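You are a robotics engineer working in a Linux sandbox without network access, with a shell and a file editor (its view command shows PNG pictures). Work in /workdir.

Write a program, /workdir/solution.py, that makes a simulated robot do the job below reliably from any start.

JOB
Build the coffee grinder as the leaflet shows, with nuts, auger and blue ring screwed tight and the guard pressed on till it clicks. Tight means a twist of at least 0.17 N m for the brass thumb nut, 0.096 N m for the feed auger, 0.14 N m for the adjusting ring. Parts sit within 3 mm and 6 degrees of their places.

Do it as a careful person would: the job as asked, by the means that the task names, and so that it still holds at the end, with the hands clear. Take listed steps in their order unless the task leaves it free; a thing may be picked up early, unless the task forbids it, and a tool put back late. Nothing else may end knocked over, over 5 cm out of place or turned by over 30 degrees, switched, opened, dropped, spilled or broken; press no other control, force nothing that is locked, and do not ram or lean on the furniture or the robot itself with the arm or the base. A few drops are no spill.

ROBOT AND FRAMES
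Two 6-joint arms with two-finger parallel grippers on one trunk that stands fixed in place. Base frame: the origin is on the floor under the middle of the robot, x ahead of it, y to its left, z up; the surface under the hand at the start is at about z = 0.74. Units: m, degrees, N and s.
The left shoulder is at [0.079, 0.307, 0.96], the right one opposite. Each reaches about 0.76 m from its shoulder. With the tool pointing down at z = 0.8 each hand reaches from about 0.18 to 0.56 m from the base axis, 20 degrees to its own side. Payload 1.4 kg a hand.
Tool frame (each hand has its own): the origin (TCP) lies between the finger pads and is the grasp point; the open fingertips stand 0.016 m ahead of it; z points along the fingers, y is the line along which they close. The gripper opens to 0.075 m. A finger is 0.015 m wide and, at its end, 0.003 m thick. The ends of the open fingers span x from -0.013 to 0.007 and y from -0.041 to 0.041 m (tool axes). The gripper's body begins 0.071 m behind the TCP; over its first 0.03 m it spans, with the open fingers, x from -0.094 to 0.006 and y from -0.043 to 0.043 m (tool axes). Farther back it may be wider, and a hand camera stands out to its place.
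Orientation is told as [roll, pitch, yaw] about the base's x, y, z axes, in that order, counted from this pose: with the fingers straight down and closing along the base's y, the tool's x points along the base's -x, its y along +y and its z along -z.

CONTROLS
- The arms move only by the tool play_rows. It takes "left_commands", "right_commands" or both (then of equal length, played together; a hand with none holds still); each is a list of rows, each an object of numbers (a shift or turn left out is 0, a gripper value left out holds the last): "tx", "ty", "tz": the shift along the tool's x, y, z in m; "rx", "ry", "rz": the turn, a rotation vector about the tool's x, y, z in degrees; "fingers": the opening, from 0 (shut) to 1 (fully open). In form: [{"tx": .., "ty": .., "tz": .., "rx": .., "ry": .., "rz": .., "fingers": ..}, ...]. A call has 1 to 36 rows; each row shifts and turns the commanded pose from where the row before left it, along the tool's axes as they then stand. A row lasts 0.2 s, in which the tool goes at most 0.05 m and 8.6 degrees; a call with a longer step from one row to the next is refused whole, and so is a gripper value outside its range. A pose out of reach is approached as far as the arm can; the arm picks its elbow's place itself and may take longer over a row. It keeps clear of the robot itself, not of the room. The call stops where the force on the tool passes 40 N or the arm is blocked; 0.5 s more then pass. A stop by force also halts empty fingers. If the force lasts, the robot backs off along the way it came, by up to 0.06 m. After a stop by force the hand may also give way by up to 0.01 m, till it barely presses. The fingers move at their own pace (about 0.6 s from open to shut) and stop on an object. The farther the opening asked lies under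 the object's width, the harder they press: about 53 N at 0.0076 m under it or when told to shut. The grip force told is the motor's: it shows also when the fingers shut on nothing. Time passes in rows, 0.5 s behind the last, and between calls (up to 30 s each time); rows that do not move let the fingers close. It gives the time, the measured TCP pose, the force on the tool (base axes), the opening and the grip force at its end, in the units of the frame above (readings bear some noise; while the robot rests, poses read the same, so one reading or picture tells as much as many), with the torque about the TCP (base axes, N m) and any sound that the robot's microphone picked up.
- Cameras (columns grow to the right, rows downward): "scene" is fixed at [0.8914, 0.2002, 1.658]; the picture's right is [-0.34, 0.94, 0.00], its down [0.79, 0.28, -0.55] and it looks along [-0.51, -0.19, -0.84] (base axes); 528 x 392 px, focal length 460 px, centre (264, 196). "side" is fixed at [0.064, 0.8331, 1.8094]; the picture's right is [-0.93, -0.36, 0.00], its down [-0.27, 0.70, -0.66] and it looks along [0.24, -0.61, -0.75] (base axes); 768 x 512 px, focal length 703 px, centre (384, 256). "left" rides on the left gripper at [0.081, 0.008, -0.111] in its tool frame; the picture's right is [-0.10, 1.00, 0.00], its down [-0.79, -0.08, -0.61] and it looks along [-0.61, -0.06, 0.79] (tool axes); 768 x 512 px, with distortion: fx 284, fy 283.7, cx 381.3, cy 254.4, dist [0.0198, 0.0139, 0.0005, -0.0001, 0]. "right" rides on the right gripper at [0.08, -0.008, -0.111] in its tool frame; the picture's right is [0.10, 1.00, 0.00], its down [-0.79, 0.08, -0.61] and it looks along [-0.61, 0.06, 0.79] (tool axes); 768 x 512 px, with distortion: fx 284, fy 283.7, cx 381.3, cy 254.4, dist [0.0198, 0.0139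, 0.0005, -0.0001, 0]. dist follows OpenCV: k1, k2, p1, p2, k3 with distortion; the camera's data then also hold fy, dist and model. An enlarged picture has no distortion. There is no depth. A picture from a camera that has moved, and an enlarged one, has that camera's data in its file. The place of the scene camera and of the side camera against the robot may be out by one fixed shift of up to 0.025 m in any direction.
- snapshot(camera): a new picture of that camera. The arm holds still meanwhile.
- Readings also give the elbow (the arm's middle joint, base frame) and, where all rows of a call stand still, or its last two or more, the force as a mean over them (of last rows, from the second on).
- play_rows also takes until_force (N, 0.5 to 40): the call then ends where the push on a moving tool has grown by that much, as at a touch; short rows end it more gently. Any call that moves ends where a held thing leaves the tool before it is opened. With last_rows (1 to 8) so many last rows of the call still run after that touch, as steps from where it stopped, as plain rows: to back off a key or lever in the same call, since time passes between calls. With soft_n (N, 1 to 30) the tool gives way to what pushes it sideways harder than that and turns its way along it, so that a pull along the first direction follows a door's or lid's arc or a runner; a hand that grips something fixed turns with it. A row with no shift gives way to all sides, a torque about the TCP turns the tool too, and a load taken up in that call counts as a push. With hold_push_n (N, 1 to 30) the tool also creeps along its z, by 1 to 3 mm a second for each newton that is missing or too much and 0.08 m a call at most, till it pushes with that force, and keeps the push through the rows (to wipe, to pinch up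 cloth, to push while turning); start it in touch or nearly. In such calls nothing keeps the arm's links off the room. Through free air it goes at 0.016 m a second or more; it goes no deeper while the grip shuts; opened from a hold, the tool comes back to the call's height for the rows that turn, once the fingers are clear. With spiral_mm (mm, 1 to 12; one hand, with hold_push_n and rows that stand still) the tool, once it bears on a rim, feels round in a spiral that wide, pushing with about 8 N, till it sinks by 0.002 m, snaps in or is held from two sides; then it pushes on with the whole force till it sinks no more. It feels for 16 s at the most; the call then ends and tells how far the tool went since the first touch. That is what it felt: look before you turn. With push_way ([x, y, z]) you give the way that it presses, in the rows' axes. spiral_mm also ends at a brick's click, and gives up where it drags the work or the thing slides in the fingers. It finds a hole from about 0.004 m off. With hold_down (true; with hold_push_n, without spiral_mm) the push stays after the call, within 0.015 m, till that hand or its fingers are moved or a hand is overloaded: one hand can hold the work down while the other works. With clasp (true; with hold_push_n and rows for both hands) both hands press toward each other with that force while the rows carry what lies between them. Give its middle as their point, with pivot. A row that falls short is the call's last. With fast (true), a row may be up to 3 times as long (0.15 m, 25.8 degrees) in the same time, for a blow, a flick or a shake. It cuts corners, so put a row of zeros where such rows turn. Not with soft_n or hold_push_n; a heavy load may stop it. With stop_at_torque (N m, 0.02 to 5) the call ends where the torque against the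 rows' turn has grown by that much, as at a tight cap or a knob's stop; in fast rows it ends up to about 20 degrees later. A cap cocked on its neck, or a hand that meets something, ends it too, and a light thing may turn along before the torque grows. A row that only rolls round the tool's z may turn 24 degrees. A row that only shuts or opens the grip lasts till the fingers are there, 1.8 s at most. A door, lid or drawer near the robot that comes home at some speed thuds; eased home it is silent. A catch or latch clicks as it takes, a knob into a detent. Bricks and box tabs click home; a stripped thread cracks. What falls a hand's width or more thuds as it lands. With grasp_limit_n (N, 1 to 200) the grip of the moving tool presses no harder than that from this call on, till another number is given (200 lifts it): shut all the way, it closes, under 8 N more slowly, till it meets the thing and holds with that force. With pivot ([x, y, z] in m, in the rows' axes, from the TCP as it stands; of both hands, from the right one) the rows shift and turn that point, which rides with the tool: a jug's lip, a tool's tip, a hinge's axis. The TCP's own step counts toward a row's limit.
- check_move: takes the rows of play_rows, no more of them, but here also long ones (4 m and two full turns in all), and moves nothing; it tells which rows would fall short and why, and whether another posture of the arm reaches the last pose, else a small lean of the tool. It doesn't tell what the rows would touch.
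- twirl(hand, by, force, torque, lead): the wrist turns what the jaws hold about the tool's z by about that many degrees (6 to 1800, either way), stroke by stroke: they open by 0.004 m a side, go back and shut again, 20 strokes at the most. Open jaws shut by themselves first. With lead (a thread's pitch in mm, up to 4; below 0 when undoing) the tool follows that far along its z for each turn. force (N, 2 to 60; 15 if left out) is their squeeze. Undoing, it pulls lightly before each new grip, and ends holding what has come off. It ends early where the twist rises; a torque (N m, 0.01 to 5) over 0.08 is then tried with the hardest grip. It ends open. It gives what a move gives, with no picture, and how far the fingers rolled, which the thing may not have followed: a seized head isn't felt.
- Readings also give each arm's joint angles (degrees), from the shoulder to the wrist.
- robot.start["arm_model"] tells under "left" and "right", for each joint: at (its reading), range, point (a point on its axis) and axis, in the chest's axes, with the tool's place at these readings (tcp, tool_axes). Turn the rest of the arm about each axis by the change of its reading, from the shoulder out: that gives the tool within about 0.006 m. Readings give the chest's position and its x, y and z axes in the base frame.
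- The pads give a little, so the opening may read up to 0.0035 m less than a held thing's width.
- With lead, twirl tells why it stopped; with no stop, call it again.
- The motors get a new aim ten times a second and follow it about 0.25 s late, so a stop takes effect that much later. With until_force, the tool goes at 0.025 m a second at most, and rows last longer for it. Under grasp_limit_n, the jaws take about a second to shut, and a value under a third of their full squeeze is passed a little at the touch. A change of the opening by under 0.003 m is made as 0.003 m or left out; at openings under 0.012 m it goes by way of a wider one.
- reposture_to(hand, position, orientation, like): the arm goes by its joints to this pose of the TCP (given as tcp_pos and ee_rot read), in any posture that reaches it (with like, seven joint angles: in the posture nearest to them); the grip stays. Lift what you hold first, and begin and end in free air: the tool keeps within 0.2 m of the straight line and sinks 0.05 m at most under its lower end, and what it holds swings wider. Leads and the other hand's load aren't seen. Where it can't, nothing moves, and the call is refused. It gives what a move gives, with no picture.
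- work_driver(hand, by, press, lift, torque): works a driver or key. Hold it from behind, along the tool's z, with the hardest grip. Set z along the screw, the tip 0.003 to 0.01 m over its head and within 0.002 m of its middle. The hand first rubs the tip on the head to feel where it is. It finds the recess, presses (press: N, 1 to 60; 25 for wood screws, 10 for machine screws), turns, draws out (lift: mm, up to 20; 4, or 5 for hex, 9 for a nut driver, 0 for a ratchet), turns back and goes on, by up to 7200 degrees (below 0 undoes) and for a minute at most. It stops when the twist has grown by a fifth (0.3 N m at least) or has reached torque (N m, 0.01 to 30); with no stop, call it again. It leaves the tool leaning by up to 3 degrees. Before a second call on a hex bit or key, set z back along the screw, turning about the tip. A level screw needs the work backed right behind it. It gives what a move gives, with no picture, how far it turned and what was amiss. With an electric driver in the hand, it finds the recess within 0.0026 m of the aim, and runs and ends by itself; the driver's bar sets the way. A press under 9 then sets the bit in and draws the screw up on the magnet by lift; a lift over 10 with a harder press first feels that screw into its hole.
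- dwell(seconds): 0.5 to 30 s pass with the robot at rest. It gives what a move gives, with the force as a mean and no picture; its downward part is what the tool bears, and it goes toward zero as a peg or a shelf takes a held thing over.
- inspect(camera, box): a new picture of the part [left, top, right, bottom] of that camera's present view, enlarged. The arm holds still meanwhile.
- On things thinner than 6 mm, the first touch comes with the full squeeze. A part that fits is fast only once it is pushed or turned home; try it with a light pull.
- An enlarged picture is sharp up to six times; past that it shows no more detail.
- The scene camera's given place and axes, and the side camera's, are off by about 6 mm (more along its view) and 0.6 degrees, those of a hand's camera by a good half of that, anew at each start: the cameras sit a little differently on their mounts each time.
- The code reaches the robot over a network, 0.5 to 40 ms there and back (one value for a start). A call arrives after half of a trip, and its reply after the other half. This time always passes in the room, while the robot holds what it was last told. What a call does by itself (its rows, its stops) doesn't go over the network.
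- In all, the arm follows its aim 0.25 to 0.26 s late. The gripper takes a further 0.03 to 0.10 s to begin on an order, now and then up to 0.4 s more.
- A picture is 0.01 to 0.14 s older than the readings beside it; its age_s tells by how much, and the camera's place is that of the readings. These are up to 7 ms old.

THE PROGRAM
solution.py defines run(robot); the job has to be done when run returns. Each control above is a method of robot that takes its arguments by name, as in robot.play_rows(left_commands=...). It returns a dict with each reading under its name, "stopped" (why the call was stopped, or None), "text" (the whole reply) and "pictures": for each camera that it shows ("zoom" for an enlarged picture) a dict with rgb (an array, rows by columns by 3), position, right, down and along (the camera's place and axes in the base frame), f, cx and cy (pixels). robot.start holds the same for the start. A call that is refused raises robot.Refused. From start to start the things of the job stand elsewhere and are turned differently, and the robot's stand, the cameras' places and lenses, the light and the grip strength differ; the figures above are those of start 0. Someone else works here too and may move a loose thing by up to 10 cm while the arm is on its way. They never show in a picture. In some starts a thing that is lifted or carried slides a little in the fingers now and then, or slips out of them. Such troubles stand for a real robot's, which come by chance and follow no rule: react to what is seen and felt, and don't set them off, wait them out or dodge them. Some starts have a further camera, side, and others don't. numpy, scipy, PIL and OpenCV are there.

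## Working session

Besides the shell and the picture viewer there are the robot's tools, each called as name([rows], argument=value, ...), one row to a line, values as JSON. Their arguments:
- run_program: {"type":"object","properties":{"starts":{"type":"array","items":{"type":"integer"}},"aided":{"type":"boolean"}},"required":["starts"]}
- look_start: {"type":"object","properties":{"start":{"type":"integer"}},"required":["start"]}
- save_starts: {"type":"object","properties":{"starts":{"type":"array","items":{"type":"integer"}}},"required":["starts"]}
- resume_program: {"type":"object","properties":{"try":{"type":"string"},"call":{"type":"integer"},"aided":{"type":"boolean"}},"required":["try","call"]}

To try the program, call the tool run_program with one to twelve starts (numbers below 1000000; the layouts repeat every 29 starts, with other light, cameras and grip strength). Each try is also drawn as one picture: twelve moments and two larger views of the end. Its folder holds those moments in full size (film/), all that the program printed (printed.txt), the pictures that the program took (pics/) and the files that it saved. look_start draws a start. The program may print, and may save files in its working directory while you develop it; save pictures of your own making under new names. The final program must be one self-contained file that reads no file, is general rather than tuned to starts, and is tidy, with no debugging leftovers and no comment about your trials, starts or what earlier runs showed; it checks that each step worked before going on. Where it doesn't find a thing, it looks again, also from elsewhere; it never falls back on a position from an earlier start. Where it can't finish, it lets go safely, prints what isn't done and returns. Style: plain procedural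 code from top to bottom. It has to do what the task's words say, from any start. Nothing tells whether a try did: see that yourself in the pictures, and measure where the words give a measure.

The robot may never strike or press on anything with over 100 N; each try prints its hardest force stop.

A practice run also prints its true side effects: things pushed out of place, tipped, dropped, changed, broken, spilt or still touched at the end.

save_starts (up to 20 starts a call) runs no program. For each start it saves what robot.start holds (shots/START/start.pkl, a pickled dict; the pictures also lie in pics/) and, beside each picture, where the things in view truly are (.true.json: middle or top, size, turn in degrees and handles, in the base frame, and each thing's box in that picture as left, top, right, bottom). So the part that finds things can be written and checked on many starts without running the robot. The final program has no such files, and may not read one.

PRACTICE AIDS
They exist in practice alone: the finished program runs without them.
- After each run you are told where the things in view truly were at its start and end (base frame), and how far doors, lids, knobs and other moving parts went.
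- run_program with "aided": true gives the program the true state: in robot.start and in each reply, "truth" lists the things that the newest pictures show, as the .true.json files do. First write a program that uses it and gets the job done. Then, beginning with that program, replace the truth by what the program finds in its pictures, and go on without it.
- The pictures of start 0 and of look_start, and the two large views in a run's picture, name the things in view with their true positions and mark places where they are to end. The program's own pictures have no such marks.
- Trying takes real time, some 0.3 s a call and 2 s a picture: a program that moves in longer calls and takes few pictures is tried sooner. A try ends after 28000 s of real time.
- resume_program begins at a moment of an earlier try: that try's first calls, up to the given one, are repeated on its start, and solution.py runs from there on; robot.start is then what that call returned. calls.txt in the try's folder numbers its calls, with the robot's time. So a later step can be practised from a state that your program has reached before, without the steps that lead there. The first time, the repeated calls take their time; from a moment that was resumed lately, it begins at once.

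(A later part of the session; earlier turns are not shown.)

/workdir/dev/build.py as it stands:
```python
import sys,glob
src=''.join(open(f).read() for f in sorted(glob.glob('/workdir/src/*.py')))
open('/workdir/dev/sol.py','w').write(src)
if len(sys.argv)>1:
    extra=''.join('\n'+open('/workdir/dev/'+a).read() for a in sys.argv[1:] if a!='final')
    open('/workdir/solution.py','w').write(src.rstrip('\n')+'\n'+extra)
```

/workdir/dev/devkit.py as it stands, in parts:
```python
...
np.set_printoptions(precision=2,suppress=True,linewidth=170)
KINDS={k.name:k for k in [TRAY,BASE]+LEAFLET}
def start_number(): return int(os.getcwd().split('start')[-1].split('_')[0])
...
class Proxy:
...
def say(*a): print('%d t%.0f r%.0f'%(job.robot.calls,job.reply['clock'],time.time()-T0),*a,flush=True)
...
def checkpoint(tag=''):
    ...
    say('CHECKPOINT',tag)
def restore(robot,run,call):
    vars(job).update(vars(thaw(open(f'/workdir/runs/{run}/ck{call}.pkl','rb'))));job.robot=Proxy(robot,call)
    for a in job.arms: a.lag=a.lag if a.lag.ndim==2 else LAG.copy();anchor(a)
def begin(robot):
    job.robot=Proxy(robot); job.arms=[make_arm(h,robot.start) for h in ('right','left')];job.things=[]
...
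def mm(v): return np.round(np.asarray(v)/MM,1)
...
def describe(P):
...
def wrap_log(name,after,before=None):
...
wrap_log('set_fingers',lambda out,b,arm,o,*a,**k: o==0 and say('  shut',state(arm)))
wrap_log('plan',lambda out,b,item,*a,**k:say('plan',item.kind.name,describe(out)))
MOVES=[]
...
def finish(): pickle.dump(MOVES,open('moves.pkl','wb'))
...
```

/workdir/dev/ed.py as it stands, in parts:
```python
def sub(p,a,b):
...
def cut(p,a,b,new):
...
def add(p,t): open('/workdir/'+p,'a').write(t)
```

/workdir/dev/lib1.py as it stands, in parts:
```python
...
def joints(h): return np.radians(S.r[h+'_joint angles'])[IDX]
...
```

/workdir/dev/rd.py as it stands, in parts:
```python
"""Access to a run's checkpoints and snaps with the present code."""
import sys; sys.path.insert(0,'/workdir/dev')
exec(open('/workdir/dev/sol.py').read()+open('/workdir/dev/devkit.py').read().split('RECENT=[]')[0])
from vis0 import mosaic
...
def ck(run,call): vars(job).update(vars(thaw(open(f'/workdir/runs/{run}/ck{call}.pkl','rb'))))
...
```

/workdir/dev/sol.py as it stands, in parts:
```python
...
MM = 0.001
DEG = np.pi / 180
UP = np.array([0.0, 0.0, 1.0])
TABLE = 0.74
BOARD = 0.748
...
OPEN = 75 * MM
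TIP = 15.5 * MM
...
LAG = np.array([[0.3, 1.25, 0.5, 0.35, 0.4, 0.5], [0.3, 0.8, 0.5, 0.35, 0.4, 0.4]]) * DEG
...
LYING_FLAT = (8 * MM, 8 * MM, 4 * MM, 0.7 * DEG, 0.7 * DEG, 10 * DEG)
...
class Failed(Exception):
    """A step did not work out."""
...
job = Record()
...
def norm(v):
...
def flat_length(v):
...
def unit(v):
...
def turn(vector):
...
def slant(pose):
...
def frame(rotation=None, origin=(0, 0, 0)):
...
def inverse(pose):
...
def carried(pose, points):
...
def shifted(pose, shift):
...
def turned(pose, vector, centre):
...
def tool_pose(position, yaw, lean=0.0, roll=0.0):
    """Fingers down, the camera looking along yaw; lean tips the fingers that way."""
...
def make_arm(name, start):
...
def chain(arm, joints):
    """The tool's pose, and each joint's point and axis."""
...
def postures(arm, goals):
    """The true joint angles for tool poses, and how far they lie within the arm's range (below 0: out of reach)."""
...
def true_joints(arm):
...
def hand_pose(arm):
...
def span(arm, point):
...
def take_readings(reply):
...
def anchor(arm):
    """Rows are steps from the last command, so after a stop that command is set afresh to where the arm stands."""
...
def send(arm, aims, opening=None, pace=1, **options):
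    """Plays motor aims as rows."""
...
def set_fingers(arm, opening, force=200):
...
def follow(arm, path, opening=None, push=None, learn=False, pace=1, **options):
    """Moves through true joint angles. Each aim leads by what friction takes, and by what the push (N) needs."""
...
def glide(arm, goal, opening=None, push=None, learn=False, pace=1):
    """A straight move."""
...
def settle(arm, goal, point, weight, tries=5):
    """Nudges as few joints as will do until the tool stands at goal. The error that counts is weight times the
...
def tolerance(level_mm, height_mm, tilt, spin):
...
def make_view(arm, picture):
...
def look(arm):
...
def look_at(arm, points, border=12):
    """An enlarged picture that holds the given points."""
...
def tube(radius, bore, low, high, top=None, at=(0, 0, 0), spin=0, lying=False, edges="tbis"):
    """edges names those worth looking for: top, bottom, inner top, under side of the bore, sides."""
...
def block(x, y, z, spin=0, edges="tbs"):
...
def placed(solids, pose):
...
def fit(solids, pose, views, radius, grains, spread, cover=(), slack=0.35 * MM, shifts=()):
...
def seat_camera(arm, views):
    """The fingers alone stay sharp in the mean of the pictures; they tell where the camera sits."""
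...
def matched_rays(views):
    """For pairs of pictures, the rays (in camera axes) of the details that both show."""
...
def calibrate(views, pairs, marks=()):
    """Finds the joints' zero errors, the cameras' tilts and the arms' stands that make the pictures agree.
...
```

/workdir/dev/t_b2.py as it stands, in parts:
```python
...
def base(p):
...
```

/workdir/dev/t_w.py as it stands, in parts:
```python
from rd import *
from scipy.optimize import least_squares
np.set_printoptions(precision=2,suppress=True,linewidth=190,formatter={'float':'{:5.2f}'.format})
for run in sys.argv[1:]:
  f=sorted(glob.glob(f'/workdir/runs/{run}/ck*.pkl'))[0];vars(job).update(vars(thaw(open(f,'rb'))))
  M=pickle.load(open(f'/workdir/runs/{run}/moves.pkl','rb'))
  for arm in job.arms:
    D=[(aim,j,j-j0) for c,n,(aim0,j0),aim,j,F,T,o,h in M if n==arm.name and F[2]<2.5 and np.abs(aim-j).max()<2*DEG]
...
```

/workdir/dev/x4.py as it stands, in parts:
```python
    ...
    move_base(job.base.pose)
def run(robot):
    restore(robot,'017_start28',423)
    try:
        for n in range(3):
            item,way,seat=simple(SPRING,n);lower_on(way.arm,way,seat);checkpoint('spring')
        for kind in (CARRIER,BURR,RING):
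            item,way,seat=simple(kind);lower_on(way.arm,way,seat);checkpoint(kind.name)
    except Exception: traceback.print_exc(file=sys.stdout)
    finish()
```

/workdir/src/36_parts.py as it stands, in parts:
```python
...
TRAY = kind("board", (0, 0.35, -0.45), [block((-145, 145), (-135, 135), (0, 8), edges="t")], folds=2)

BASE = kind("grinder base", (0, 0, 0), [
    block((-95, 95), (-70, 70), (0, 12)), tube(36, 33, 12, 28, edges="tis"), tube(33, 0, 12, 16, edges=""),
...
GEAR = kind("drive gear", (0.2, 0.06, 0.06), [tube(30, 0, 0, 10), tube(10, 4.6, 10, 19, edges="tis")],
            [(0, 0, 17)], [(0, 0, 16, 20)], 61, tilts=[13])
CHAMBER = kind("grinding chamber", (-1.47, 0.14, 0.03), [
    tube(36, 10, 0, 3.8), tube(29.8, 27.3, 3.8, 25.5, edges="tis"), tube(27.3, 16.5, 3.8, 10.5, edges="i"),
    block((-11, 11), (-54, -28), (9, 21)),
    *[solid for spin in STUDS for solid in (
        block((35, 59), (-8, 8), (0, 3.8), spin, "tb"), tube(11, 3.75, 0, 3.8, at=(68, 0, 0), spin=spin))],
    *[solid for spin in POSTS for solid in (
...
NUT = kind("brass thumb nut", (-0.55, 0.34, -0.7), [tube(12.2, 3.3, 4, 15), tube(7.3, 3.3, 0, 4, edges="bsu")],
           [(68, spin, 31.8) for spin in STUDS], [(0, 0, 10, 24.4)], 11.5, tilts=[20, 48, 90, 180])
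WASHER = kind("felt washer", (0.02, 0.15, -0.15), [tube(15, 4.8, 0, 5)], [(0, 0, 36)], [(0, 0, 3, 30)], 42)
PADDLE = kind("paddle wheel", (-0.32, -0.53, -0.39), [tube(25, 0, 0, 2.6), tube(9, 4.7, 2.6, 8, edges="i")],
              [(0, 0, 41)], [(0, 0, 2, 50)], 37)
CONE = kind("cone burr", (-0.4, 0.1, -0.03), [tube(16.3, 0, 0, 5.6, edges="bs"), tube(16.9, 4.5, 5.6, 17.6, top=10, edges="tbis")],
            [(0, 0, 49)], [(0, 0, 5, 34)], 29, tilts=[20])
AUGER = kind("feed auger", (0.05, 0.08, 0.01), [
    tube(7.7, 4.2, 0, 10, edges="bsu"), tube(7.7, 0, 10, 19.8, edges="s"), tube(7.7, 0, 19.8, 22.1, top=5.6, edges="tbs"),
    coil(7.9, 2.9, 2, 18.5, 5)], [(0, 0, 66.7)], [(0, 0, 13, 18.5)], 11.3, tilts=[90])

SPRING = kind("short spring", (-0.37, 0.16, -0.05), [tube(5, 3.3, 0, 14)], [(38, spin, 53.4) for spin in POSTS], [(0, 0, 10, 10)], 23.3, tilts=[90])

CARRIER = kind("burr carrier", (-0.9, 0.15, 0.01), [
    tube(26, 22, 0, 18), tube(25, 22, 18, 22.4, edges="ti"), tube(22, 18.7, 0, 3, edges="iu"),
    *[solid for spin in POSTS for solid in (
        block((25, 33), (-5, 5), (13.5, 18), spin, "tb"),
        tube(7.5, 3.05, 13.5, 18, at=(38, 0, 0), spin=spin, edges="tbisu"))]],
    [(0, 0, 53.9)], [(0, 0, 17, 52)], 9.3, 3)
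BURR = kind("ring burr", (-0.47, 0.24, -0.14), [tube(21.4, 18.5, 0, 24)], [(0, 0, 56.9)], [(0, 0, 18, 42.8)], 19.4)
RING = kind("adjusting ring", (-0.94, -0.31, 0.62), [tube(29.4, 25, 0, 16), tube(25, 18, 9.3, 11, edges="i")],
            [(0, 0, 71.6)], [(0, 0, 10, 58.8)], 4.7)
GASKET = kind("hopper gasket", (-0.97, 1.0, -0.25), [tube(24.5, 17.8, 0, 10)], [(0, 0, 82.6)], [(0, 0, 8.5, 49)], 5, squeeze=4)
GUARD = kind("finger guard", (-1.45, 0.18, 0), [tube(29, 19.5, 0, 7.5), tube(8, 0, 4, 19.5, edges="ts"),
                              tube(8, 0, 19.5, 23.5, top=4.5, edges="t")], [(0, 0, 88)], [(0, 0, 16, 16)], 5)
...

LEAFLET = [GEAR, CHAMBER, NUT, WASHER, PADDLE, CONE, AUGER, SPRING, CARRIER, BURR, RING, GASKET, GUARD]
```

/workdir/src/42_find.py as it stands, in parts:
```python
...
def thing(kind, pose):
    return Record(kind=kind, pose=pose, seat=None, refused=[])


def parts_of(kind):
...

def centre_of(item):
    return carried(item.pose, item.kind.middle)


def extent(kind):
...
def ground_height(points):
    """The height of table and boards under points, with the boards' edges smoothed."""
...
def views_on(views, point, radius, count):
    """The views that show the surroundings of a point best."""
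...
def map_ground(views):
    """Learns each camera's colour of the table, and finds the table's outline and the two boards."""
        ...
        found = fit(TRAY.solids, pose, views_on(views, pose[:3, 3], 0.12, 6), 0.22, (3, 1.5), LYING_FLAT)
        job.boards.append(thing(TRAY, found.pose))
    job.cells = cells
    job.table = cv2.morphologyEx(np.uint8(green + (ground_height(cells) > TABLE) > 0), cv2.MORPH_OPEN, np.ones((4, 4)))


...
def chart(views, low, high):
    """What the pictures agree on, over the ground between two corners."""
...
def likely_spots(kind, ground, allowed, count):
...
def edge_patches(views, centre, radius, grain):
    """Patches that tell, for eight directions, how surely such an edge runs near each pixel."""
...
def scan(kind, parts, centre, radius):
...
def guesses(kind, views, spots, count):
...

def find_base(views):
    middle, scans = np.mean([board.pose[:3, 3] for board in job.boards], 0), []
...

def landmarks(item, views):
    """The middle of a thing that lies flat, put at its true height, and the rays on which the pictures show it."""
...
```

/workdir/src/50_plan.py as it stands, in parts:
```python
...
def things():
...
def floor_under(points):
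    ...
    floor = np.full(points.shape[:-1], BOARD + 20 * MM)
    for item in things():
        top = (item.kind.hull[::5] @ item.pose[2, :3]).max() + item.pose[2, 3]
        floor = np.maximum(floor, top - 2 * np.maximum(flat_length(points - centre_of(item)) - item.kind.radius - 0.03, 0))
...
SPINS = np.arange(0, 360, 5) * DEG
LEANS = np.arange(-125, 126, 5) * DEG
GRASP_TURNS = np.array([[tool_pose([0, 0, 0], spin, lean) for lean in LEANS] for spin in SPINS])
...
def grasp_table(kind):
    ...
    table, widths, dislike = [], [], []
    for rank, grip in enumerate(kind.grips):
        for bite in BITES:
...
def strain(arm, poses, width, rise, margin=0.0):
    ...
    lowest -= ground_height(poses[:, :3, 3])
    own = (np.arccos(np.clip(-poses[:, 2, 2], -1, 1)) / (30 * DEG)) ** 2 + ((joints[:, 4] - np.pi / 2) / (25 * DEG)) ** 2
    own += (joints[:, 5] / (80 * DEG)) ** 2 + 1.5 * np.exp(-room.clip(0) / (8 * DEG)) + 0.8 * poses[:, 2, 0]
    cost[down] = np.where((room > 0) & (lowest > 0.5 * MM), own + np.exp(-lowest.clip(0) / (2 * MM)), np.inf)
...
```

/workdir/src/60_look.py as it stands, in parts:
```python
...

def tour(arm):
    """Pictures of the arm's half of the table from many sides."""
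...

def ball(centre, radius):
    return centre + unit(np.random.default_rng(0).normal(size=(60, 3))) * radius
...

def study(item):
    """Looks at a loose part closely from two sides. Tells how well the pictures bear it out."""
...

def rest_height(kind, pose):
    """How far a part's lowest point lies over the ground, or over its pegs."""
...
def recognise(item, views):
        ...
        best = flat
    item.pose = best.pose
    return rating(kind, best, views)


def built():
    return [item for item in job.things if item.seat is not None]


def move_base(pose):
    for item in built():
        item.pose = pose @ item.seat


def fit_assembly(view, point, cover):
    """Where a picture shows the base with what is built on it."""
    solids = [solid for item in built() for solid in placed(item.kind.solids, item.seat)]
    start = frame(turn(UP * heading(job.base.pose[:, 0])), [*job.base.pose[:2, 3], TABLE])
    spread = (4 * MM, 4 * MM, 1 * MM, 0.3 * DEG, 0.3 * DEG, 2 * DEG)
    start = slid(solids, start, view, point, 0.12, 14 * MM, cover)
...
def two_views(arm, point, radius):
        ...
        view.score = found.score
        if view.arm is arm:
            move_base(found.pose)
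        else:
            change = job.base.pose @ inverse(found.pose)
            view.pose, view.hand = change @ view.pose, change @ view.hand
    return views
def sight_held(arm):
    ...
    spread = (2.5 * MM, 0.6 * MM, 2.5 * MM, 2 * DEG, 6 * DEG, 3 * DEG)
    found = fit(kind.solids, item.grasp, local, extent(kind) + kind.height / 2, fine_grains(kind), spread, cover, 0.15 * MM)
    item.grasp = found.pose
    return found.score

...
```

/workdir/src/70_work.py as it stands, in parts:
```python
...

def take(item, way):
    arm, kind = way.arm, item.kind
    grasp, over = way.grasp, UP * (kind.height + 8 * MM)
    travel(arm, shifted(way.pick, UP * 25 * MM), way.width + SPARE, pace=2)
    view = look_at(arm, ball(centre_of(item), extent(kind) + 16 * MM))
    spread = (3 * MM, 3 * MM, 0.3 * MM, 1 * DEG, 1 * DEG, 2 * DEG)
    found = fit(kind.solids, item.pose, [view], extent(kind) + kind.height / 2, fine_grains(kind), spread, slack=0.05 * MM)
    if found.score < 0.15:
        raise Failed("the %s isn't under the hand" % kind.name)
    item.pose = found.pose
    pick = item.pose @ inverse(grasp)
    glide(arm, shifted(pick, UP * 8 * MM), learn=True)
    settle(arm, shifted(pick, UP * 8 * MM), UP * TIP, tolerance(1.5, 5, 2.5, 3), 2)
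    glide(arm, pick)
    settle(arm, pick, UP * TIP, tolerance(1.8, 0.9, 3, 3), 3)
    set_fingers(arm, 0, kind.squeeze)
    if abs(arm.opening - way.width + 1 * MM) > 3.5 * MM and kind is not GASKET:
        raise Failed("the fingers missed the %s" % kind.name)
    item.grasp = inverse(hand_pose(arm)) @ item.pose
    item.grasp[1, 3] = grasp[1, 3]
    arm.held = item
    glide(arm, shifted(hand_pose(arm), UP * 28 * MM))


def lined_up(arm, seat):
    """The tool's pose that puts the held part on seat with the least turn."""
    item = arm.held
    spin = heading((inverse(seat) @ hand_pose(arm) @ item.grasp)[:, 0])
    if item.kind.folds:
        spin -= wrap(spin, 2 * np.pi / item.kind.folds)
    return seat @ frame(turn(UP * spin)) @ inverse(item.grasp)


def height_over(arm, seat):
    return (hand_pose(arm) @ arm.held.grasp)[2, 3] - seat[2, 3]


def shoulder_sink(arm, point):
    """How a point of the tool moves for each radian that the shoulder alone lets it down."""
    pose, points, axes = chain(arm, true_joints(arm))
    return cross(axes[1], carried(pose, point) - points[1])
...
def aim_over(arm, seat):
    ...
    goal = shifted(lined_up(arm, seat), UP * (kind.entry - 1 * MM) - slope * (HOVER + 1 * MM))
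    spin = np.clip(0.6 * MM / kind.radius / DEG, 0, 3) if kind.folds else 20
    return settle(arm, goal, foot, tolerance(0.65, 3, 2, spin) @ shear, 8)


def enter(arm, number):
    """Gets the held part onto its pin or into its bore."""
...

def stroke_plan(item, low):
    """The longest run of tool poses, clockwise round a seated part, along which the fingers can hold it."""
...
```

View /workdir/pics/v.png

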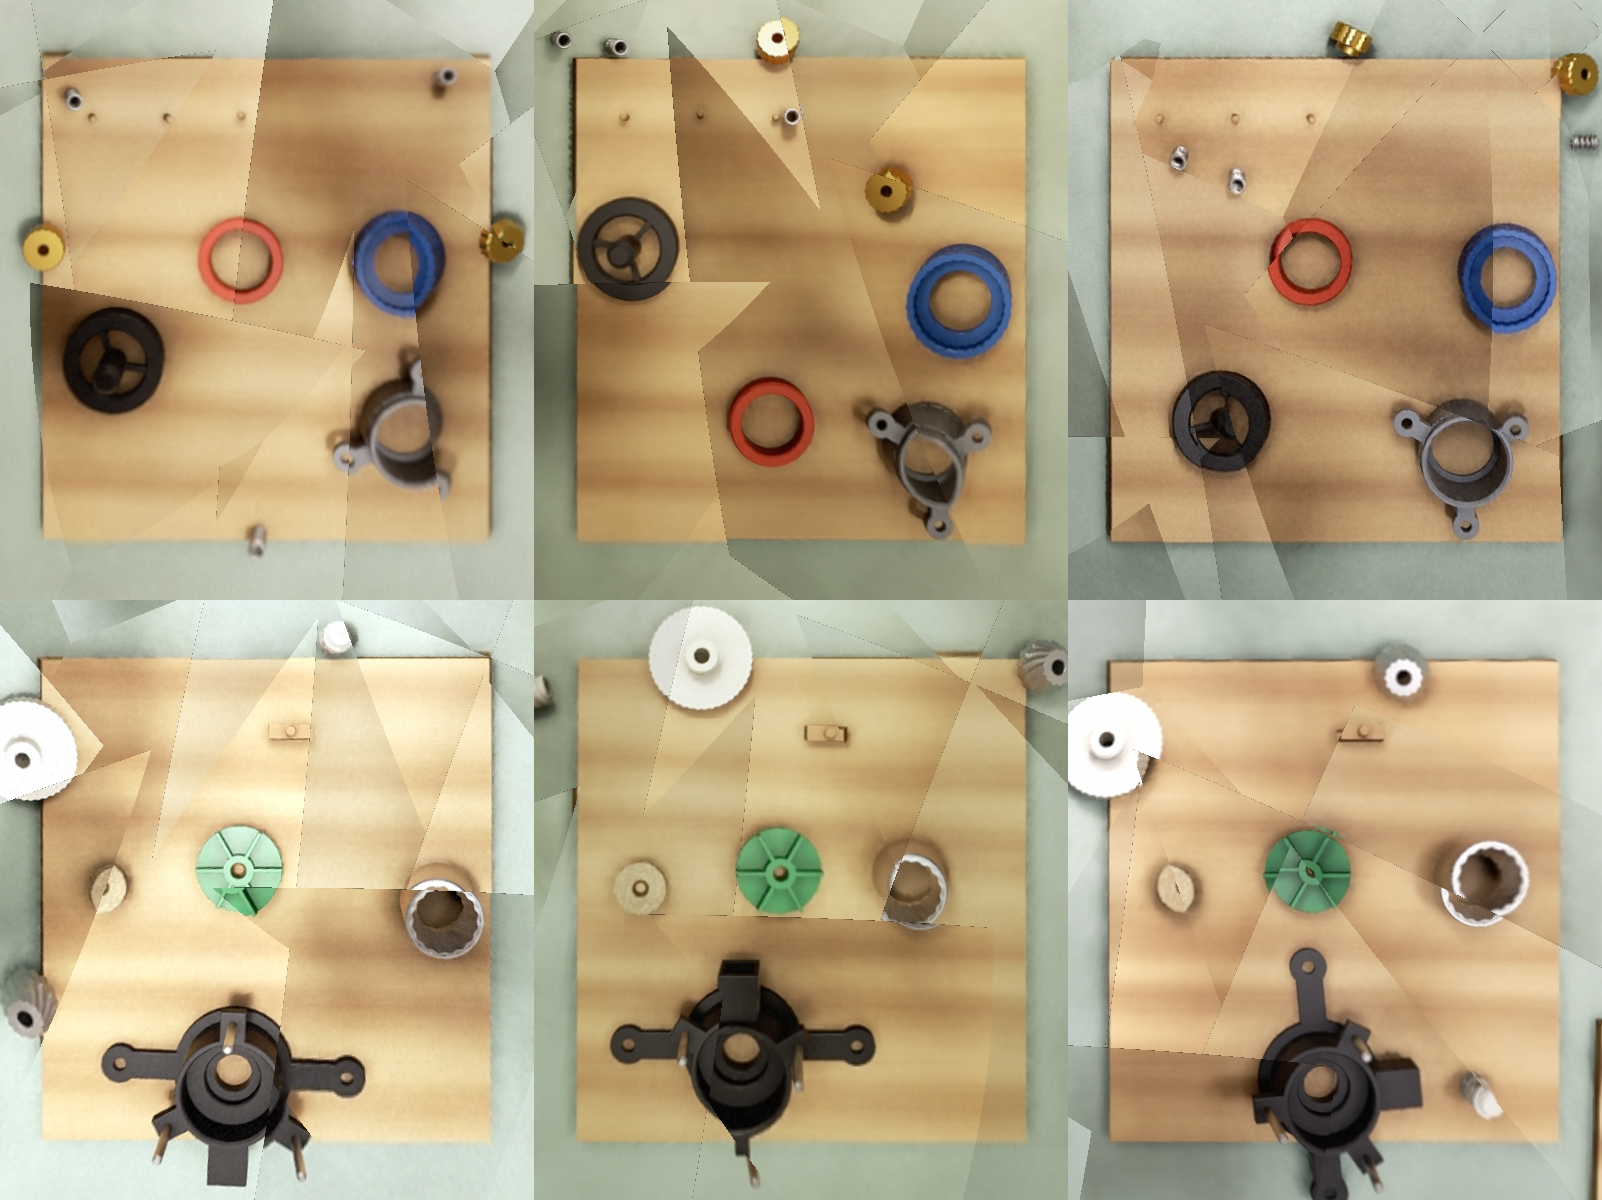

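```bash
cd /workdir && cat > /tmp/e.py <<'EOF'
import sys; sys.path.insert(0,'/workdir/dev')
from ed import *
# ---- parts
sub('src/36_parts.py','''BASE = kind(''','''PEG = kind("peg", (0, 0.35, -0.45), [tube(2.5, 0, 0, 6)])
REST = kind("rest", (0, 0.35, -0.45), [block((-4, 4), (-12, 12), (0, 7)), tube(3.5, 0, 7, 11)])
BOARD_FITTINGS = ([(PEG, -110, y) for y in (-105, -60, -15)], [(REST, -100, 15), (REST, -10, -95), (REST, -20, -15)])

BASE = kind(''')
sub('src/36_parts.py','[(0, 0, 10, 10)], 23.3','[(0, 0, 12, 10)], 23.3')
sub('src/36_parts.py','''LEAFLET = [''','''for part, radius in ((GEAR, 7.5), (CHAMBER, 28.5), (WASHER, 9), (PADDLE, 7), (CONE, 7.3), (SPRING, 4.2), (CARRIER, 23.5),
                     (BURR, 20), (GASKET, 21), (GUARD, 1)):
    part.crown = radius * MM

LARGE = [CHAMBER, GUARD, CARRIER, RING, GASKET, PADDLE, GEAR, BURR]
SMALL = [NUT, CONE, WASHER, AUGER, SPRING]
LEAFLET = [''')
# ---- finding
sub('src/42_find.py','''        job.boards.append(thing(TRAY, found.pose))
''','''        job.boards.append(thing(TRAY, found.pose))
    job.boards.sort(key=lambda board: board.pose[1, 3])
''')
cut('src/42_find.py','def find_base','def landmarks','''def find_base(views, spots, reach):
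    """Finds the base, with what is built on it, round some spots."""
    whole = kind(BASE.name, BASE.colour, [solid for item in built() for solid in placed(item.kind.solids, item.seat)], folds=1)
    scans = []
    for spot in spots:
        scans += scan(whole, edge_patches(views_on(views, spot, 0.06, 4), spot, 0.125 + reach, 3 * MM), spot, reach)[:3]
    found = [fit(whole.solids, frame(pose[:3, :3], [*pose[:2, 3], TABLE]), views_on(views, pose[:3, 3], 0.06, 4), 0.16, (3, 2), LYING_FLAT)
             for _, pose in sorted(scans, key=lambda pair: -pair[0])[:5]]
    move_base(max(found, key=lambda guess: guess.score).pose)


def find_parts(views, kinds):
    """Looks for the parts that are missing: on and round the boards, and round the places where any were lost."""
    ground = chart(views, (0.16, -0.6), (0.8, 0.68))
    off = np.abs(ground.cells - np.mean([board.pose[:3, 3] for board in job.boards], 0))
    allowed = (beside_boards(ground.cells) < 0.05) | ((off[..., 0] < 0.19) & (off[..., 1] < 0.2))
    for item in job.things:
        allowed &= ~covered(item, ground.cells, 4 * MM)
    for kind in kinds:
        lost = [centre_of(item) for item in job.lost if item.kind is kind]
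        area = allowed | np.any([flat_length(ground.cells - centre) < 0.14 for centre in lost] + [allowed], 0)
        wanted = len(kind.seats) - len(parts_of(kind))
        spots = likely_spots(kind, ground, area, int(np.clip(0.15 / kind.radius, 3, 16)) + 4 * len(lost)) if wanted else []
        found = guesses(kind, views, spots, wanted + 2 + len(lost))
        for guess in found:
            guess.rating -= 0.12 * sum(flat_length(carried(guess.pose, kind.middle) - centre) < 12 * MM for centre in lost)
        for guess in sorted(found, key=lambda guess: -guess.rating):
            item = thing(kind, guess.pose)
            if wanted and not any(covered(other, centre_of(item) * [1, 1, 0] + UP * BOARD, 2 * MM) for other in job.things):
                job.things.append(item)
                item.rating = guess.rating
                allowed &= ~covered(item, ground.cells, 4 * MM)
                wanted -= 1


''')
sub('src/42_find.py','''def centre_of(item):''','''def built():
    return [item for item in job.things if item.seat is not None]


def loose():
    return [item for item in job.things if item.seat is None]


def move_base(pose):
    for item in built():
        item.pose = pose @ item.seat


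def centre_of(item):''')
cut('src/60_look.py','def built','def fit_assembly','')
sub('src/42_find.py','seat=None, refused=[])','seat=None, refused=[], score=0.0)')
cut('src/60_look.py','def tour','def ball','''def tour(arm, stray=0.0):
    """Pictures of the arm's half of the table from many sides; stray varies the viewpoints."""
    views = []
    for x, y, z, yaw, lean, roll in SURVEY:
        pose = tool_pose([x, arm.side * y, z], arm.side * yaw * DEG, lean * DEG, arm.side * roll * DEG)
        varied = turned(shifted(pose, job.random.uniform(-stray, stray, 3) * [1, 1, 0]),
                        UP * job.random.uniform(-stray, stray) * 10, pose[:3, 3])
        travel(arm, varied if postures(arm, varied)[1] > 0 else pose, OPEN, pace=2)
        views.append(look(arm))
    park(arm)
    return views


def survey():
    """Finds the arms' true geometry, the boards, the base and the parts."""
    views = [arm.lens for arm in job.arms]
    for arm in job.arms:
        park(arm)
    for arm in job.arms:
        views += tour(arm)
        seat_camera(arm, [view for view in views if view.arm is arm])
    pairs = matched_rays(views)
    calibrate(views, pairs)
    map_ground(views)
    job.things.append(job.base)
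    middle = np.mean([board.pose[:3, 3] for board in job.boards], 0)
    find_base(views, [middle + [ahead, 0, 0] for ahead in (-0.03, 0.05, 0.13)], 0.045)
    find_parts(views, LARGE)
    recalibrate(views, pairs)
    find_parts(views, SMALL)
    job.fittings = [thing(kind, board.pose @ frame(None, np.array([x, y, 8]) * MM))
                    for board, fittings in zip(job.boards, BOARD_FITTINGS) for kind, x, y in fittings]


def search(kind):
    """Looks over the table again, from other viewpoints, and finds the base and all loose parts afresh."""
    job.searches += 1
    views = [view for arm in job.arms for view in tour(arm, 0.04)]
    job.things = built()
    find_base(views, [job.base.pose[:3, 3] + [x, y, 0] for x, y in ((0, 0), (-0.06, -0.06), (-0.06, 0.06), (0.06, -0.06), (0.06, 0.06))], 0.05)
    kinds = LARGE + SMALL
    find_parts(views, sorted(kinds, key=lambda other: other is not kind) if job.searches % 2 == 0 else kinds)


''')
cut('src/60_look.py','def study','def rest_height','''def views_round(point, radius, distance):
    """Enlarged pictures of a place from two sides."""
    arm, views = min(job.arms, key=lambda arm: span(arm, point)), []
    yaws = (np.array([-40, 40]) + job.random.uniform(-12, 12)) * DEG
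    for yaw in yaws[::-1] if arm.side * arm.joints[5] < 0 else yaws:
        travel(arm, viewpoint(arm, point, yaw, distance), OPEN, pace=2)
        views.append(look_at(arm, ball(point, radius)))
    return views


def study(item):
    """Looks at a loose part closely. Tells how well the pictures bear it out."""
    return recognise(item, views_round(centre_of(item), extent(item.kind) + 16 * MM, 0.06 + 0.8 * item.kind.radius))


def study_base():
    centre = job.base.pose[:3, 3].copy()
    views = views_round(centre + UP * 30 * MM, 0.13, 0.16)
    find_base(views, [centre], 0.015)
    move_base(fit(BASE.solids, job.base.pose, views, 0.16, (1.2, 0.8), LYING_FLAT, slack=0.7 * MM).pose)


''')
sub('src/60_look.py','    item.pose = best.pose\n    return rating','    item.pose, item.score = best.pose, best.score\n    return rating')
sub('src/60_look.py','''        if view.arm is arm:
            move_base''','''        if view.arm is arm:
            if found.score < 0.25:
                job.base.score = 0.0
                raise Failed("the base isn't where it was")
            move_base''')
sub('src/60_look.py','''    found = fit(kind.solids, item.grasp, local, extent(kind) + kind.height / 2, fine_grains(kind), spread, cover, 0.15 * MM)
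    item.grasp = found.pose
    return found.score''','''    sight = unit((carried(item.grasp, kind.middle) - arm.mount[:3, 3]) * [1, 0, 1])
    found = [fit(kind.solids, shifted(item.grasp, shift * MM), local, extent(kind) + kind.height / 2, fine_grains(kind), spread,
                 cover, 0.15 * MM) for shift in (0 * sight, 5 * sight, -5 * sight, 4 * UP)]
    best = max(found, key=lambda guess: (guess.score - 0.2) * guess.count ** 0.3 * (1.08 if guess is found[0] else 1))
    item.grasp = best.pose
    return best.score''')
# ---- planning
sub('src/50_plan.py','for item in things()\n              if item is not skip','for item in things() + job.fittings\n              if item is not skip')
sub('src/50_plan.py','''    own = (np.arccos(np.clip(-poses[:, 2, 2], -1, 1)) / (30 * DEG)) ** 2 + ((joints[:, 4] - np.pi / 2) / (25 * DEG)) ** 2
''','''    lean = np.arccos(np.clip(-poses[:, 2, 2], -1, 1))
    own = (lean / (30 * DEG)) ** 2 + (lean / (12 * DEG) - 1.8).clip(0, 1.6) ** 2 + ((joints[:, 4] - np.pi / 2) / (25 * DEG)) ** 2
''')
sub('src/50_plan.py','LEANS = np.arange(-125, 126, 5) * DEG','LEANS = np.arange(-180, 180, 5) * DEG')
sub('src/50_plan.py','for rank, grip in enumerate(kind.grips):','for rank, grip in enumerate(kind.grips):')
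add('src/50_plan.py','''

def free_room(skip, zone=None):
    """A map of the distance to the nearest other thing, and one of the distance to a step or the edge of the work area."""
    taken = np.zeros(job.table.shape, bool) if zone is None else zone.copy()
    for item in things() + job.fittings:
        if item is not skip:
            taken[cell_of(carried(item.pose, item.kind.hull))] = True
    between_boards = (job.cells[..., 1] > job.boards[0].pose[1, 3]) & (job.cells[..., 1] < job.boards[1].pose[1, 3])
    beside = beside_boards(job.cells)
    even = (beside < 0) | ((beside > 4 * MM) & between_boards & (cv2.erode(job.table, np.ones((15, 15))) > 0))
    return [cv2.distanceTransform(np.uint8(mask), cv2.DIST_L2, 5) * 4 * MM for mask in (~taken, even)]


def cell_of(points):
    index = np.int32(np.rint((points - job.cells[0, 0])[..., :2] / (4 * MM)))
    return tuple(np.moveaxis(np.clip(index, 0, np.array(job.table.shape) - 1), -1, 0))


def free_places(item, zone=None):
    """Poses in which a part could be set down: handy for either hand or for both. One that stands on its head is laid down."""
    kind, cells = item.kind, job.cells[::2, ::2].reshape(-1, 3)
    gap, even = free_room(item, zone)
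    spans = [np.maximum(flat_length(cells - arm.square[0]), 0.34) for arm in job.arms]
    turns = [turn(UP * yaw * DEG) for yaw in {0: [0], 1: range(0, 360, 45), 3: (0, 40, 80)}[kind.folds]]
    if slant(item.pose) > 130 * DEG:
        turns = [turn(UP * yaw * DEG) @ turn([0, np.pi / 2, 0]) for yaw in range(0, 360, 45)]
    poses = []
    for rotation in turns:
        hull = (kind.hull - kind.middle) @ rotation.T
        foot = hull[hull[:, 2] < hull[:, 2].min() + 0.5 * MM]
        room = gap[cell_of(cells[:, None] + hull[::len(hull) // 60 + 1])].min(1)
        fits = (room > 11 * MM) & (even[cell_of(cells[:, None] + foot[::len(foot) // 30 + 1])].min(1) > 7 * MM)
        dislike = 2.5 * np.maximum(30 * MM - room, 0) + 0.1 * flat_length(cells - centre_of(item))
        for k in {np.argmin(np.where(fits, cost + dislike, np.inf)) for cost in (*spans, np.maximum(*spans))}:
            if fits[k]:
                middle = np.array([*cells[k, :2], ground_height(cells[k]) - hull[:, 2].min()])
                poses.append(frame(rotation, middle - rotation @ kind.middle))
    return poses


def plan_staging(item, number, bound, zone=None):
    """The best way to set a part down somewhere else first, if all in all that costs less than bound."""
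    kind, best, options = item.kind, None, []
    home, seat = item.pose, seat_of(kind, number)
    for pose in free_places(item, zone):
        item.pose = pose
        onward = plan(item, seat, kind.entry) if zone is None and slant(pose) < DEG else None
        options.append((onward.cost if onward else 20 + 10 * min(span(arm, pose[:3, 3]) for arm in job.arms), pose))
    item.pose = home
    for onward, pose in sorted(options, key=lambda option: option[0]):
        way = plan(item, pose, slants=(-2, -1, 0, 1, 2) if slant(home) > 30 * DEG else (0,)) if onward + 1.5 < bound else None
        if way and onward + 1 + 0.3 * way.cost < bound:
            bound, best = onward + 1 + 0.3 * way.cost, way
    return best
''')
# ---- handling
cut('src/70_work.py','def take','def lined_up','''def take(item, way):
    arm, kind, grasp = way.arm, item.kind, way.grasp
    travel(arm, shifted(way.pick, UP * 25 * MM), way.width + SPARE, pace=2)
    view, radius = look_at(arm, ball(centre_of(item), extent(kind) + 16 * MM)), extent(kind) + kind.height / 2
    spread = (2.5 * MM, 2.5 * MM, 0.8 * MM, 1 * DEG, 1 * DEG, 2 * DEG)
    starts = item.pose, slid(kind.solids, item.pose, view, centre_of(item), extent(kind), 7 * MM)
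    found = max((fit(kind.solids, pose, [view], radius, fine_grains(kind), spread, slack=0.05 * MM) for pose in starts),
                key=lambda guess: guess.score)
    if found.score < 0.45 * item.score:
        raise Failed("the %s isn't under the hand" % kind.name)
    item.pose = found.pose
    pick = item.pose @ inverse(grasp)
    glide(arm, shifted(pick, UP * 12 * MM), learn=True)
    settle(arm, shifted(pick, UP * 12 * MM), UP * TIP, tolerance(1.5, 4, 2.5, 3), 3)
    glide(arm, pick)
    settle(arm, pick, UP * TIP, tolerance(2, 1.3, 3, 3), 3)
    item.refused.append((arm, way.pick))
    set_fingers(arm, 0, kind.squeeze)
    if abs(arm.opening - way.width + 1 * MM) > 3.5 * MM and kind is not GASKET:
        raise Failed("the fingers missed the %s" % kind.name)
    item.grasp, item.home = inverse(hand_pose(arm)) @ item.pose, item.pose
    item.grasp[1, 3] = grasp[1, 3]
    arm.held, arm.width = item, way.width
    if kind is not BASE:
        glide(arm, shifted(hand_pose(arm), UP * max(28 * MM, headroom_needed(arm))))


def headroom_needed(arm):
    """How far the hand has to rise to clear what is built, if it is over that."""
    pose = hand_pose(arm)
    top = max(carried(item.pose, item.kind.hull)[:, 2].max() for item in built())
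    return (top + 8 * MM - hand_points(arm, pose)[:, 2].min()) * (flat_length(pose[:3, 3] - job.base.pose[:3, 3]) < 0.09)


def set_down(arm, pose):
    """Sets the held part on the ground."""
    item = arm.held
    goal = pose @ inverse(item.grasp)
    travel(arm, shifted(goal, UP * 22 * MM), pace=1.5)
    glide(arm, shifted(goal, UP * 5 * MM), learn=True)
    glide(arm, shifted(goal, -UP * 2 * MM))
    settle(arm, shifted(goal, -UP * 1 * MM), item.grasp[:3, 3], tolerance(20, 2, 4, 20), 2)
    let_go(arm)
    item.pose = righted(item.kind, item.pose)
    withdraw(arm)


''')
cut('src/70_work.py','def enter','def stroke_plan','''def on_pin(arm):
    """Whether something holds the part back as the wrist sways it to all sides."""
    foot, aim = arm.held.grasp[:3, 3], arm.aim.copy()
    start, ways = carried(hand_pose(arm), foot), []
    for angle in np.array([0, 120, 240]) * DEG:
        sway = np.array([0, 0, 0, np.cos(angle), np.sin(angle), 0]) * 2.3 * DEG
        send(arm, [aim + sway / 2, aim + sway])
        ways.append(flat_length(carried(hand_pose(arm), foot) - start))
    send(arm, [aim])
    return max(ways) < 4.5 * MM


def enter(arm, number):
    """Gets the held part onto its pin or into its bore."""
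    item, kind = arm.held, arm.held.kind
    for aside in (0, 0, 1, 1j, -1, -1j):
        if sight_held(arm) < 0.12:
            raise Failed("the %s isn't seen in the fingers" % kind.name)
        seat = seat_of(kind, number)
        aim_over(arm, shifted(seat, np.array([aside.real, aside.imag, 0]) * 1.3 * MM))
        sink(arm, item.grasp[:3, 3], height_over(arm, seat) - kind.entry + 7 * MM)
        if height_over(arm, seat) < kind.entry - 2.4 * MM and (kind is not SPRING or on_pin(arm)):
            return seat
        glide(arm, shifted(hand_pose(arm), UP * (kind.entry + HOVER + 3 * MM - height_over(arm, seat))))
    raise Failed("the %s doesn't go onto its place" % kind.name)


def let_go(arm):
    item = arm.held
    item.pose, arm.held = hand_pose(arm) @ item.grasp, None
    follow(arm, [true_joints(arm)])
    set_fingers(arm, arm.width + 5 * MM)
    return item


def withdraw(arm):
    glide(arm, shifted(hand_pose(arm), UP * max(headroom_needed(arm), 28 * MM)), pace=1.5)
    set_fingers(arm, OPEN)


def put_on(way, number):
    """Brings the held part to its place and lets it slide down there."""
    arm = way.arm
    item, kind = arm.held, arm.held.kind
    travel(arm, shifted(way.place @ way.grasp @ inverse(item.grasp), UP * (kind.entry + 12 * MM)), pace=1.5)
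    watch(arm, way.place[:3, 3] + UP * kind.entry / 2)
    seat = enter(arm, number)
    glide(arm, shifted(lined_up(arm, seat), UP * (way.stop - 1 * MM * (way.stop == 0))))
    let_go(arm)
    drop = item.pose[2, 3] - seat[2, 3]
    item.pose = shifted(item.pose, -UP * drop)
    withdraw(arm)
    return sight_seated(arm, item, seat, 0, max(drop, 0) + 3 * MM)


''')
sub('src/70_work.py','''    spin = np.clip(0.6 * MM / kind.radius / DEG, 0, 3) if kind.folds else 20
''','''    spin = np.clip(0.6 * MM / kind.radius / DEG, 0, 3) if kind.folds else 20
    if norm((goal - hand_pose(arm))[:3, 3]) > 7 * MM:
        glide(arm, goal, learn=True)
''')
sub('src/70_work.py','tolerance(0.65, 3, 2, spin)','tolerance(0.7, 3, 2.5 if kind.radius > 20 * MM else 4, spin)')
open('/workdir/src/80_job.py','w').write('''

# ---------------------------------------------------------------- the job

def locate(kind, number):
    """The handiest loose part of a kind, freshly looked at."""
    for attempt in range(6):
        items = [item for item in loose() if item.kind is kind]
        if items:
            item = min(items, key=lambda item: slant(item.pose) + norm((item.pose - seat_of(kind, number))[:3, 3]))
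            before = thing(kind, item.pose)
            if study(item) > 0.27 - 0.02 * attempt:
                return item
            job.lost.append(before)
        search(kind)
    raise Failed("the %s isn't found" % kind.name)


def stage(item, way):
    take(item, way)
    set_down(way.arm, way.place @ way.grasp)
    item.refused = []


def fetch(kind, number):
    """Takes a part in a grasp that suits its place, setting it down on the way where that helps."""
    for stagings in range(5):
        item = locate(kind, number)
        way = plan(item, seat_of(kind, number), kind.entry)
        cost = way.cost - 2 * stagings if way else np.inf
        detour = plan_staging(item, number, cost) if cost > 3.5 else None
        if detour:
            stage(item, detour)
        elif way:
            take(item, way)
            return way
        else:
            break
    raise Failed("no hand can bring the %s to its place" % kind.name)


def start_up(robot):
    job.robot, job.random = robot, np.random.default_rng(1)
    job.arms = [make_arm(name, robot.start) for name in ("right", "left")]
    job.base = thing(BASE, np.eye(4))
    job.base.seat = np.eye(4)
    job.things, job.fittings, job.lost, job.searches = [], [], [], 0
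    take_readings(robot.start)
    for arm in job.arms:
        arm.lens = make_view(arm, robot.start["pictures"][arm.name])
    for arm in job.arms:
        anchor(arm)
''')
cut('dev/devkit.py','def begin','def mm','def begin(robot): start_up(Proxy(robot))\n')
sub('dev/devkit.py',"[TRAY,BASE]+LEAFLET","[TRAY,BASE,PEG,REST]+LEAFLET")
sub('dev/devkit.py',"    for a in job.arms: a.lag=","""    upgrade()
    for a in job.arms: a.lag=""")
sub('dev/devkit.py',"def restore(","""def upgrade():
    if hasattr(job,'fittings'): return
    job.boards.sort(key=lambda b:b.pose[1,3]);job.lost=[];job.searches=0;job.random=np.random.default_rng(1)
    job.fittings=[thing(k,b.pose@frame(None,np.array([x,y,8])*MM)) for b,f in zip(job.boards,BOARD_FITTINGS) for k,x,y in f]
    for a in job.arms: a.lag=LAG.copy()
def restore(""")
sub('dev/devkit.py',"wrap_log('plan',lambda out,b,item,*a,**k:say('plan',item.kind.name,describe(out)))","""wrap_log('take',lambda *a:0,lambda item,way:say('take',item.kind.name,describe(way),'to',np.int32(way.place[:3,3]/MM)))
wrap_log('on_pin',lambda out,b,arm:say('  on pin',out,[round(norm((chain(arm,m[4])[0]-chain(arm,MOVES[b][2][1])[0])[:2,3])/MM,1) for m in MOVES[b:]]),lambda arm:len(MOVES))""")
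sub('dev/rd.py',"'rb'))))\ndef picture","'rb'))));upgrade()\ndef picture")
open('/workdir/dev/x4.py','w').write('''def run(robot):
    restore(robot,'017_start28',423)
    try:
        for kind,n in ((SPRING,0),(SPRING,1),(SPRING,2),(CARRIER,0),(BURR,0),(RING,0)):
            h,sc=put_on(fetch(kind,n),n);checkpoint(kind.name)
            if sc<0.2: break
    except Exception: traceback.print_exc(file=sys.stdout)
    finish()
''')
open('/workdir/dev/t_st.py','w').write('''from rd import *
ck('017_start28',423)
for it in loose():
  if it.kind in (SPRING,CARRIER,NUT):
    t=time.time();w=plan(it,seat_of(it.kind,0),it.kind.entry);t1=time.time();d=plan_staging(it,0,w.cost if w else np.inf)
    print(it.kind.name,mm(centre_of(it)),describe(w),'|',describe(d),d and mm(d.place[:3,3]),'%.1f %.1f'%(t1-t,time.time()-t1))
''')
EOF
python3 /tmp/e.py && python3 dev/build.py devkit.py x4.py && cd dev && python3 t_st.py
```

```text
burr carrier [515.4 -48.9 758.7] l c4.8 [l24 r0 y19]->[l25 r0 y-46] stop 0 w52 g[ 7.  0. 26.] | r c1.7 [l19 r0 y13]->[l20 r0 y-5] stop 0 w52 g[ 6.  0. 24.] [298.1  49.8 765. ] 0.4 4.0
brass thumb nut [295.7 -30.5 752.1] r c6.6 [l-19 r-8 y34]->[l30 r0 y-8] stop 8 w24 g[ 5.  0. 23.] | r c3.8 [l-25 r0 y43]->[l25 r0 y-2] stop 0 w24 g[ 4.  0. 20.] [273.5  32.4 759.5] 0.8 6.1
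short spring [ 472.5 -316.6  747. ] r c9.4 [l40 r0 y-4]->[l40 r0 y0] stop 0 w10 g[ 8.  0. 18.] | r c1.0 [l5 r0 y-3]->[l5 r0 y-2] stop 0 w10 g[ 1. -0. 20.] [267.6  27.4 760.5] 0.2 1.4
short spring [ 353.  -132.1  756.3] l c1.9 [l21 r-3 y5]->[l20 r0 y-1] stop 0 w10 g[ 4.  0. 20.] | NONE None 0.2 1.4
short spring [ 369.5 -303.8  754.9] r c8.9 [l38 r-1 y12]->[l40 r0 y0] stop 0 w10 g[ 8. -0. 18.] | r c1.0 [l3 r-2 y6]->[l5 r0 y-2] stop 0 w10 g[ 1.  0. 20.] [267.6  27.4 760.5] 0.1 1.4
```

```bash
cd /workdir && sed -i 's/cv2.erode(job.table, np.ones((15, 15)))/cv2.erode(job.table, np.ones((25, 25)))/' src/50_plan.py && python3 dev/build.py devkit.py x4.py && cd dev && python3 t_st.py | cut -c1-200
```

```text
burr carrier [515.4 -48.9 758.7] l c4.8 [l24 r0 y19]->[l25 r0 y-46] stop 0 w52 g[ 7.  0. 26.] | r c2.2 [l19 r0 y13]->[l20 r0 y34] stop 0 w52 g[ 6.  0. 24.] [340.  105.1 765. ] 0.3 5.4
brass thumb nut [295.7 -30.5 752.1] r c6.6 [l-19 r-8 y34]->[l30 r0 y-8] stop 8 w24 g[ 5.  0. 23.] | r c3.8 [l-25 r0 y43]->[l25 r0 y-1] stop 0 w24 g[ 4.  0. 20.] [289.5  48.4 759.5] 1.4 6.3
short spring [ 472.5 -316.6  747. ] r c9.4 [l40 r0 y-4]->[l40 r0 y0] stop 0 w10 g[ 8.  0. 18.] | r c1.1 [l5 r0 y-3]->[l5 r0 y-1] stop 0 w10 g[ 1. -0. 20.] [291.6  51.4 760.5] 0.2 1.2
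short spring [ 353.  -132.1  756.3] l c1.9 [l21 r-3 y5]->[l20 r0 y-1] stop 0 w10 g[ 4.  0. 20.] | NONE None 0.3 1.1
short spring [ 369.5 -303.8  754.9] r c8.9 [l38 r-1 y12]->[l40 r0 y0] stop 0 w10 g[ 8. -0. 18.] | r c1.0 [l3 r-2 y6]->[l5 r0 y-1] stop 0 w10 g[ 1.  0. 20.] [291.6  51.4 760.5] 0.2 1.3
```

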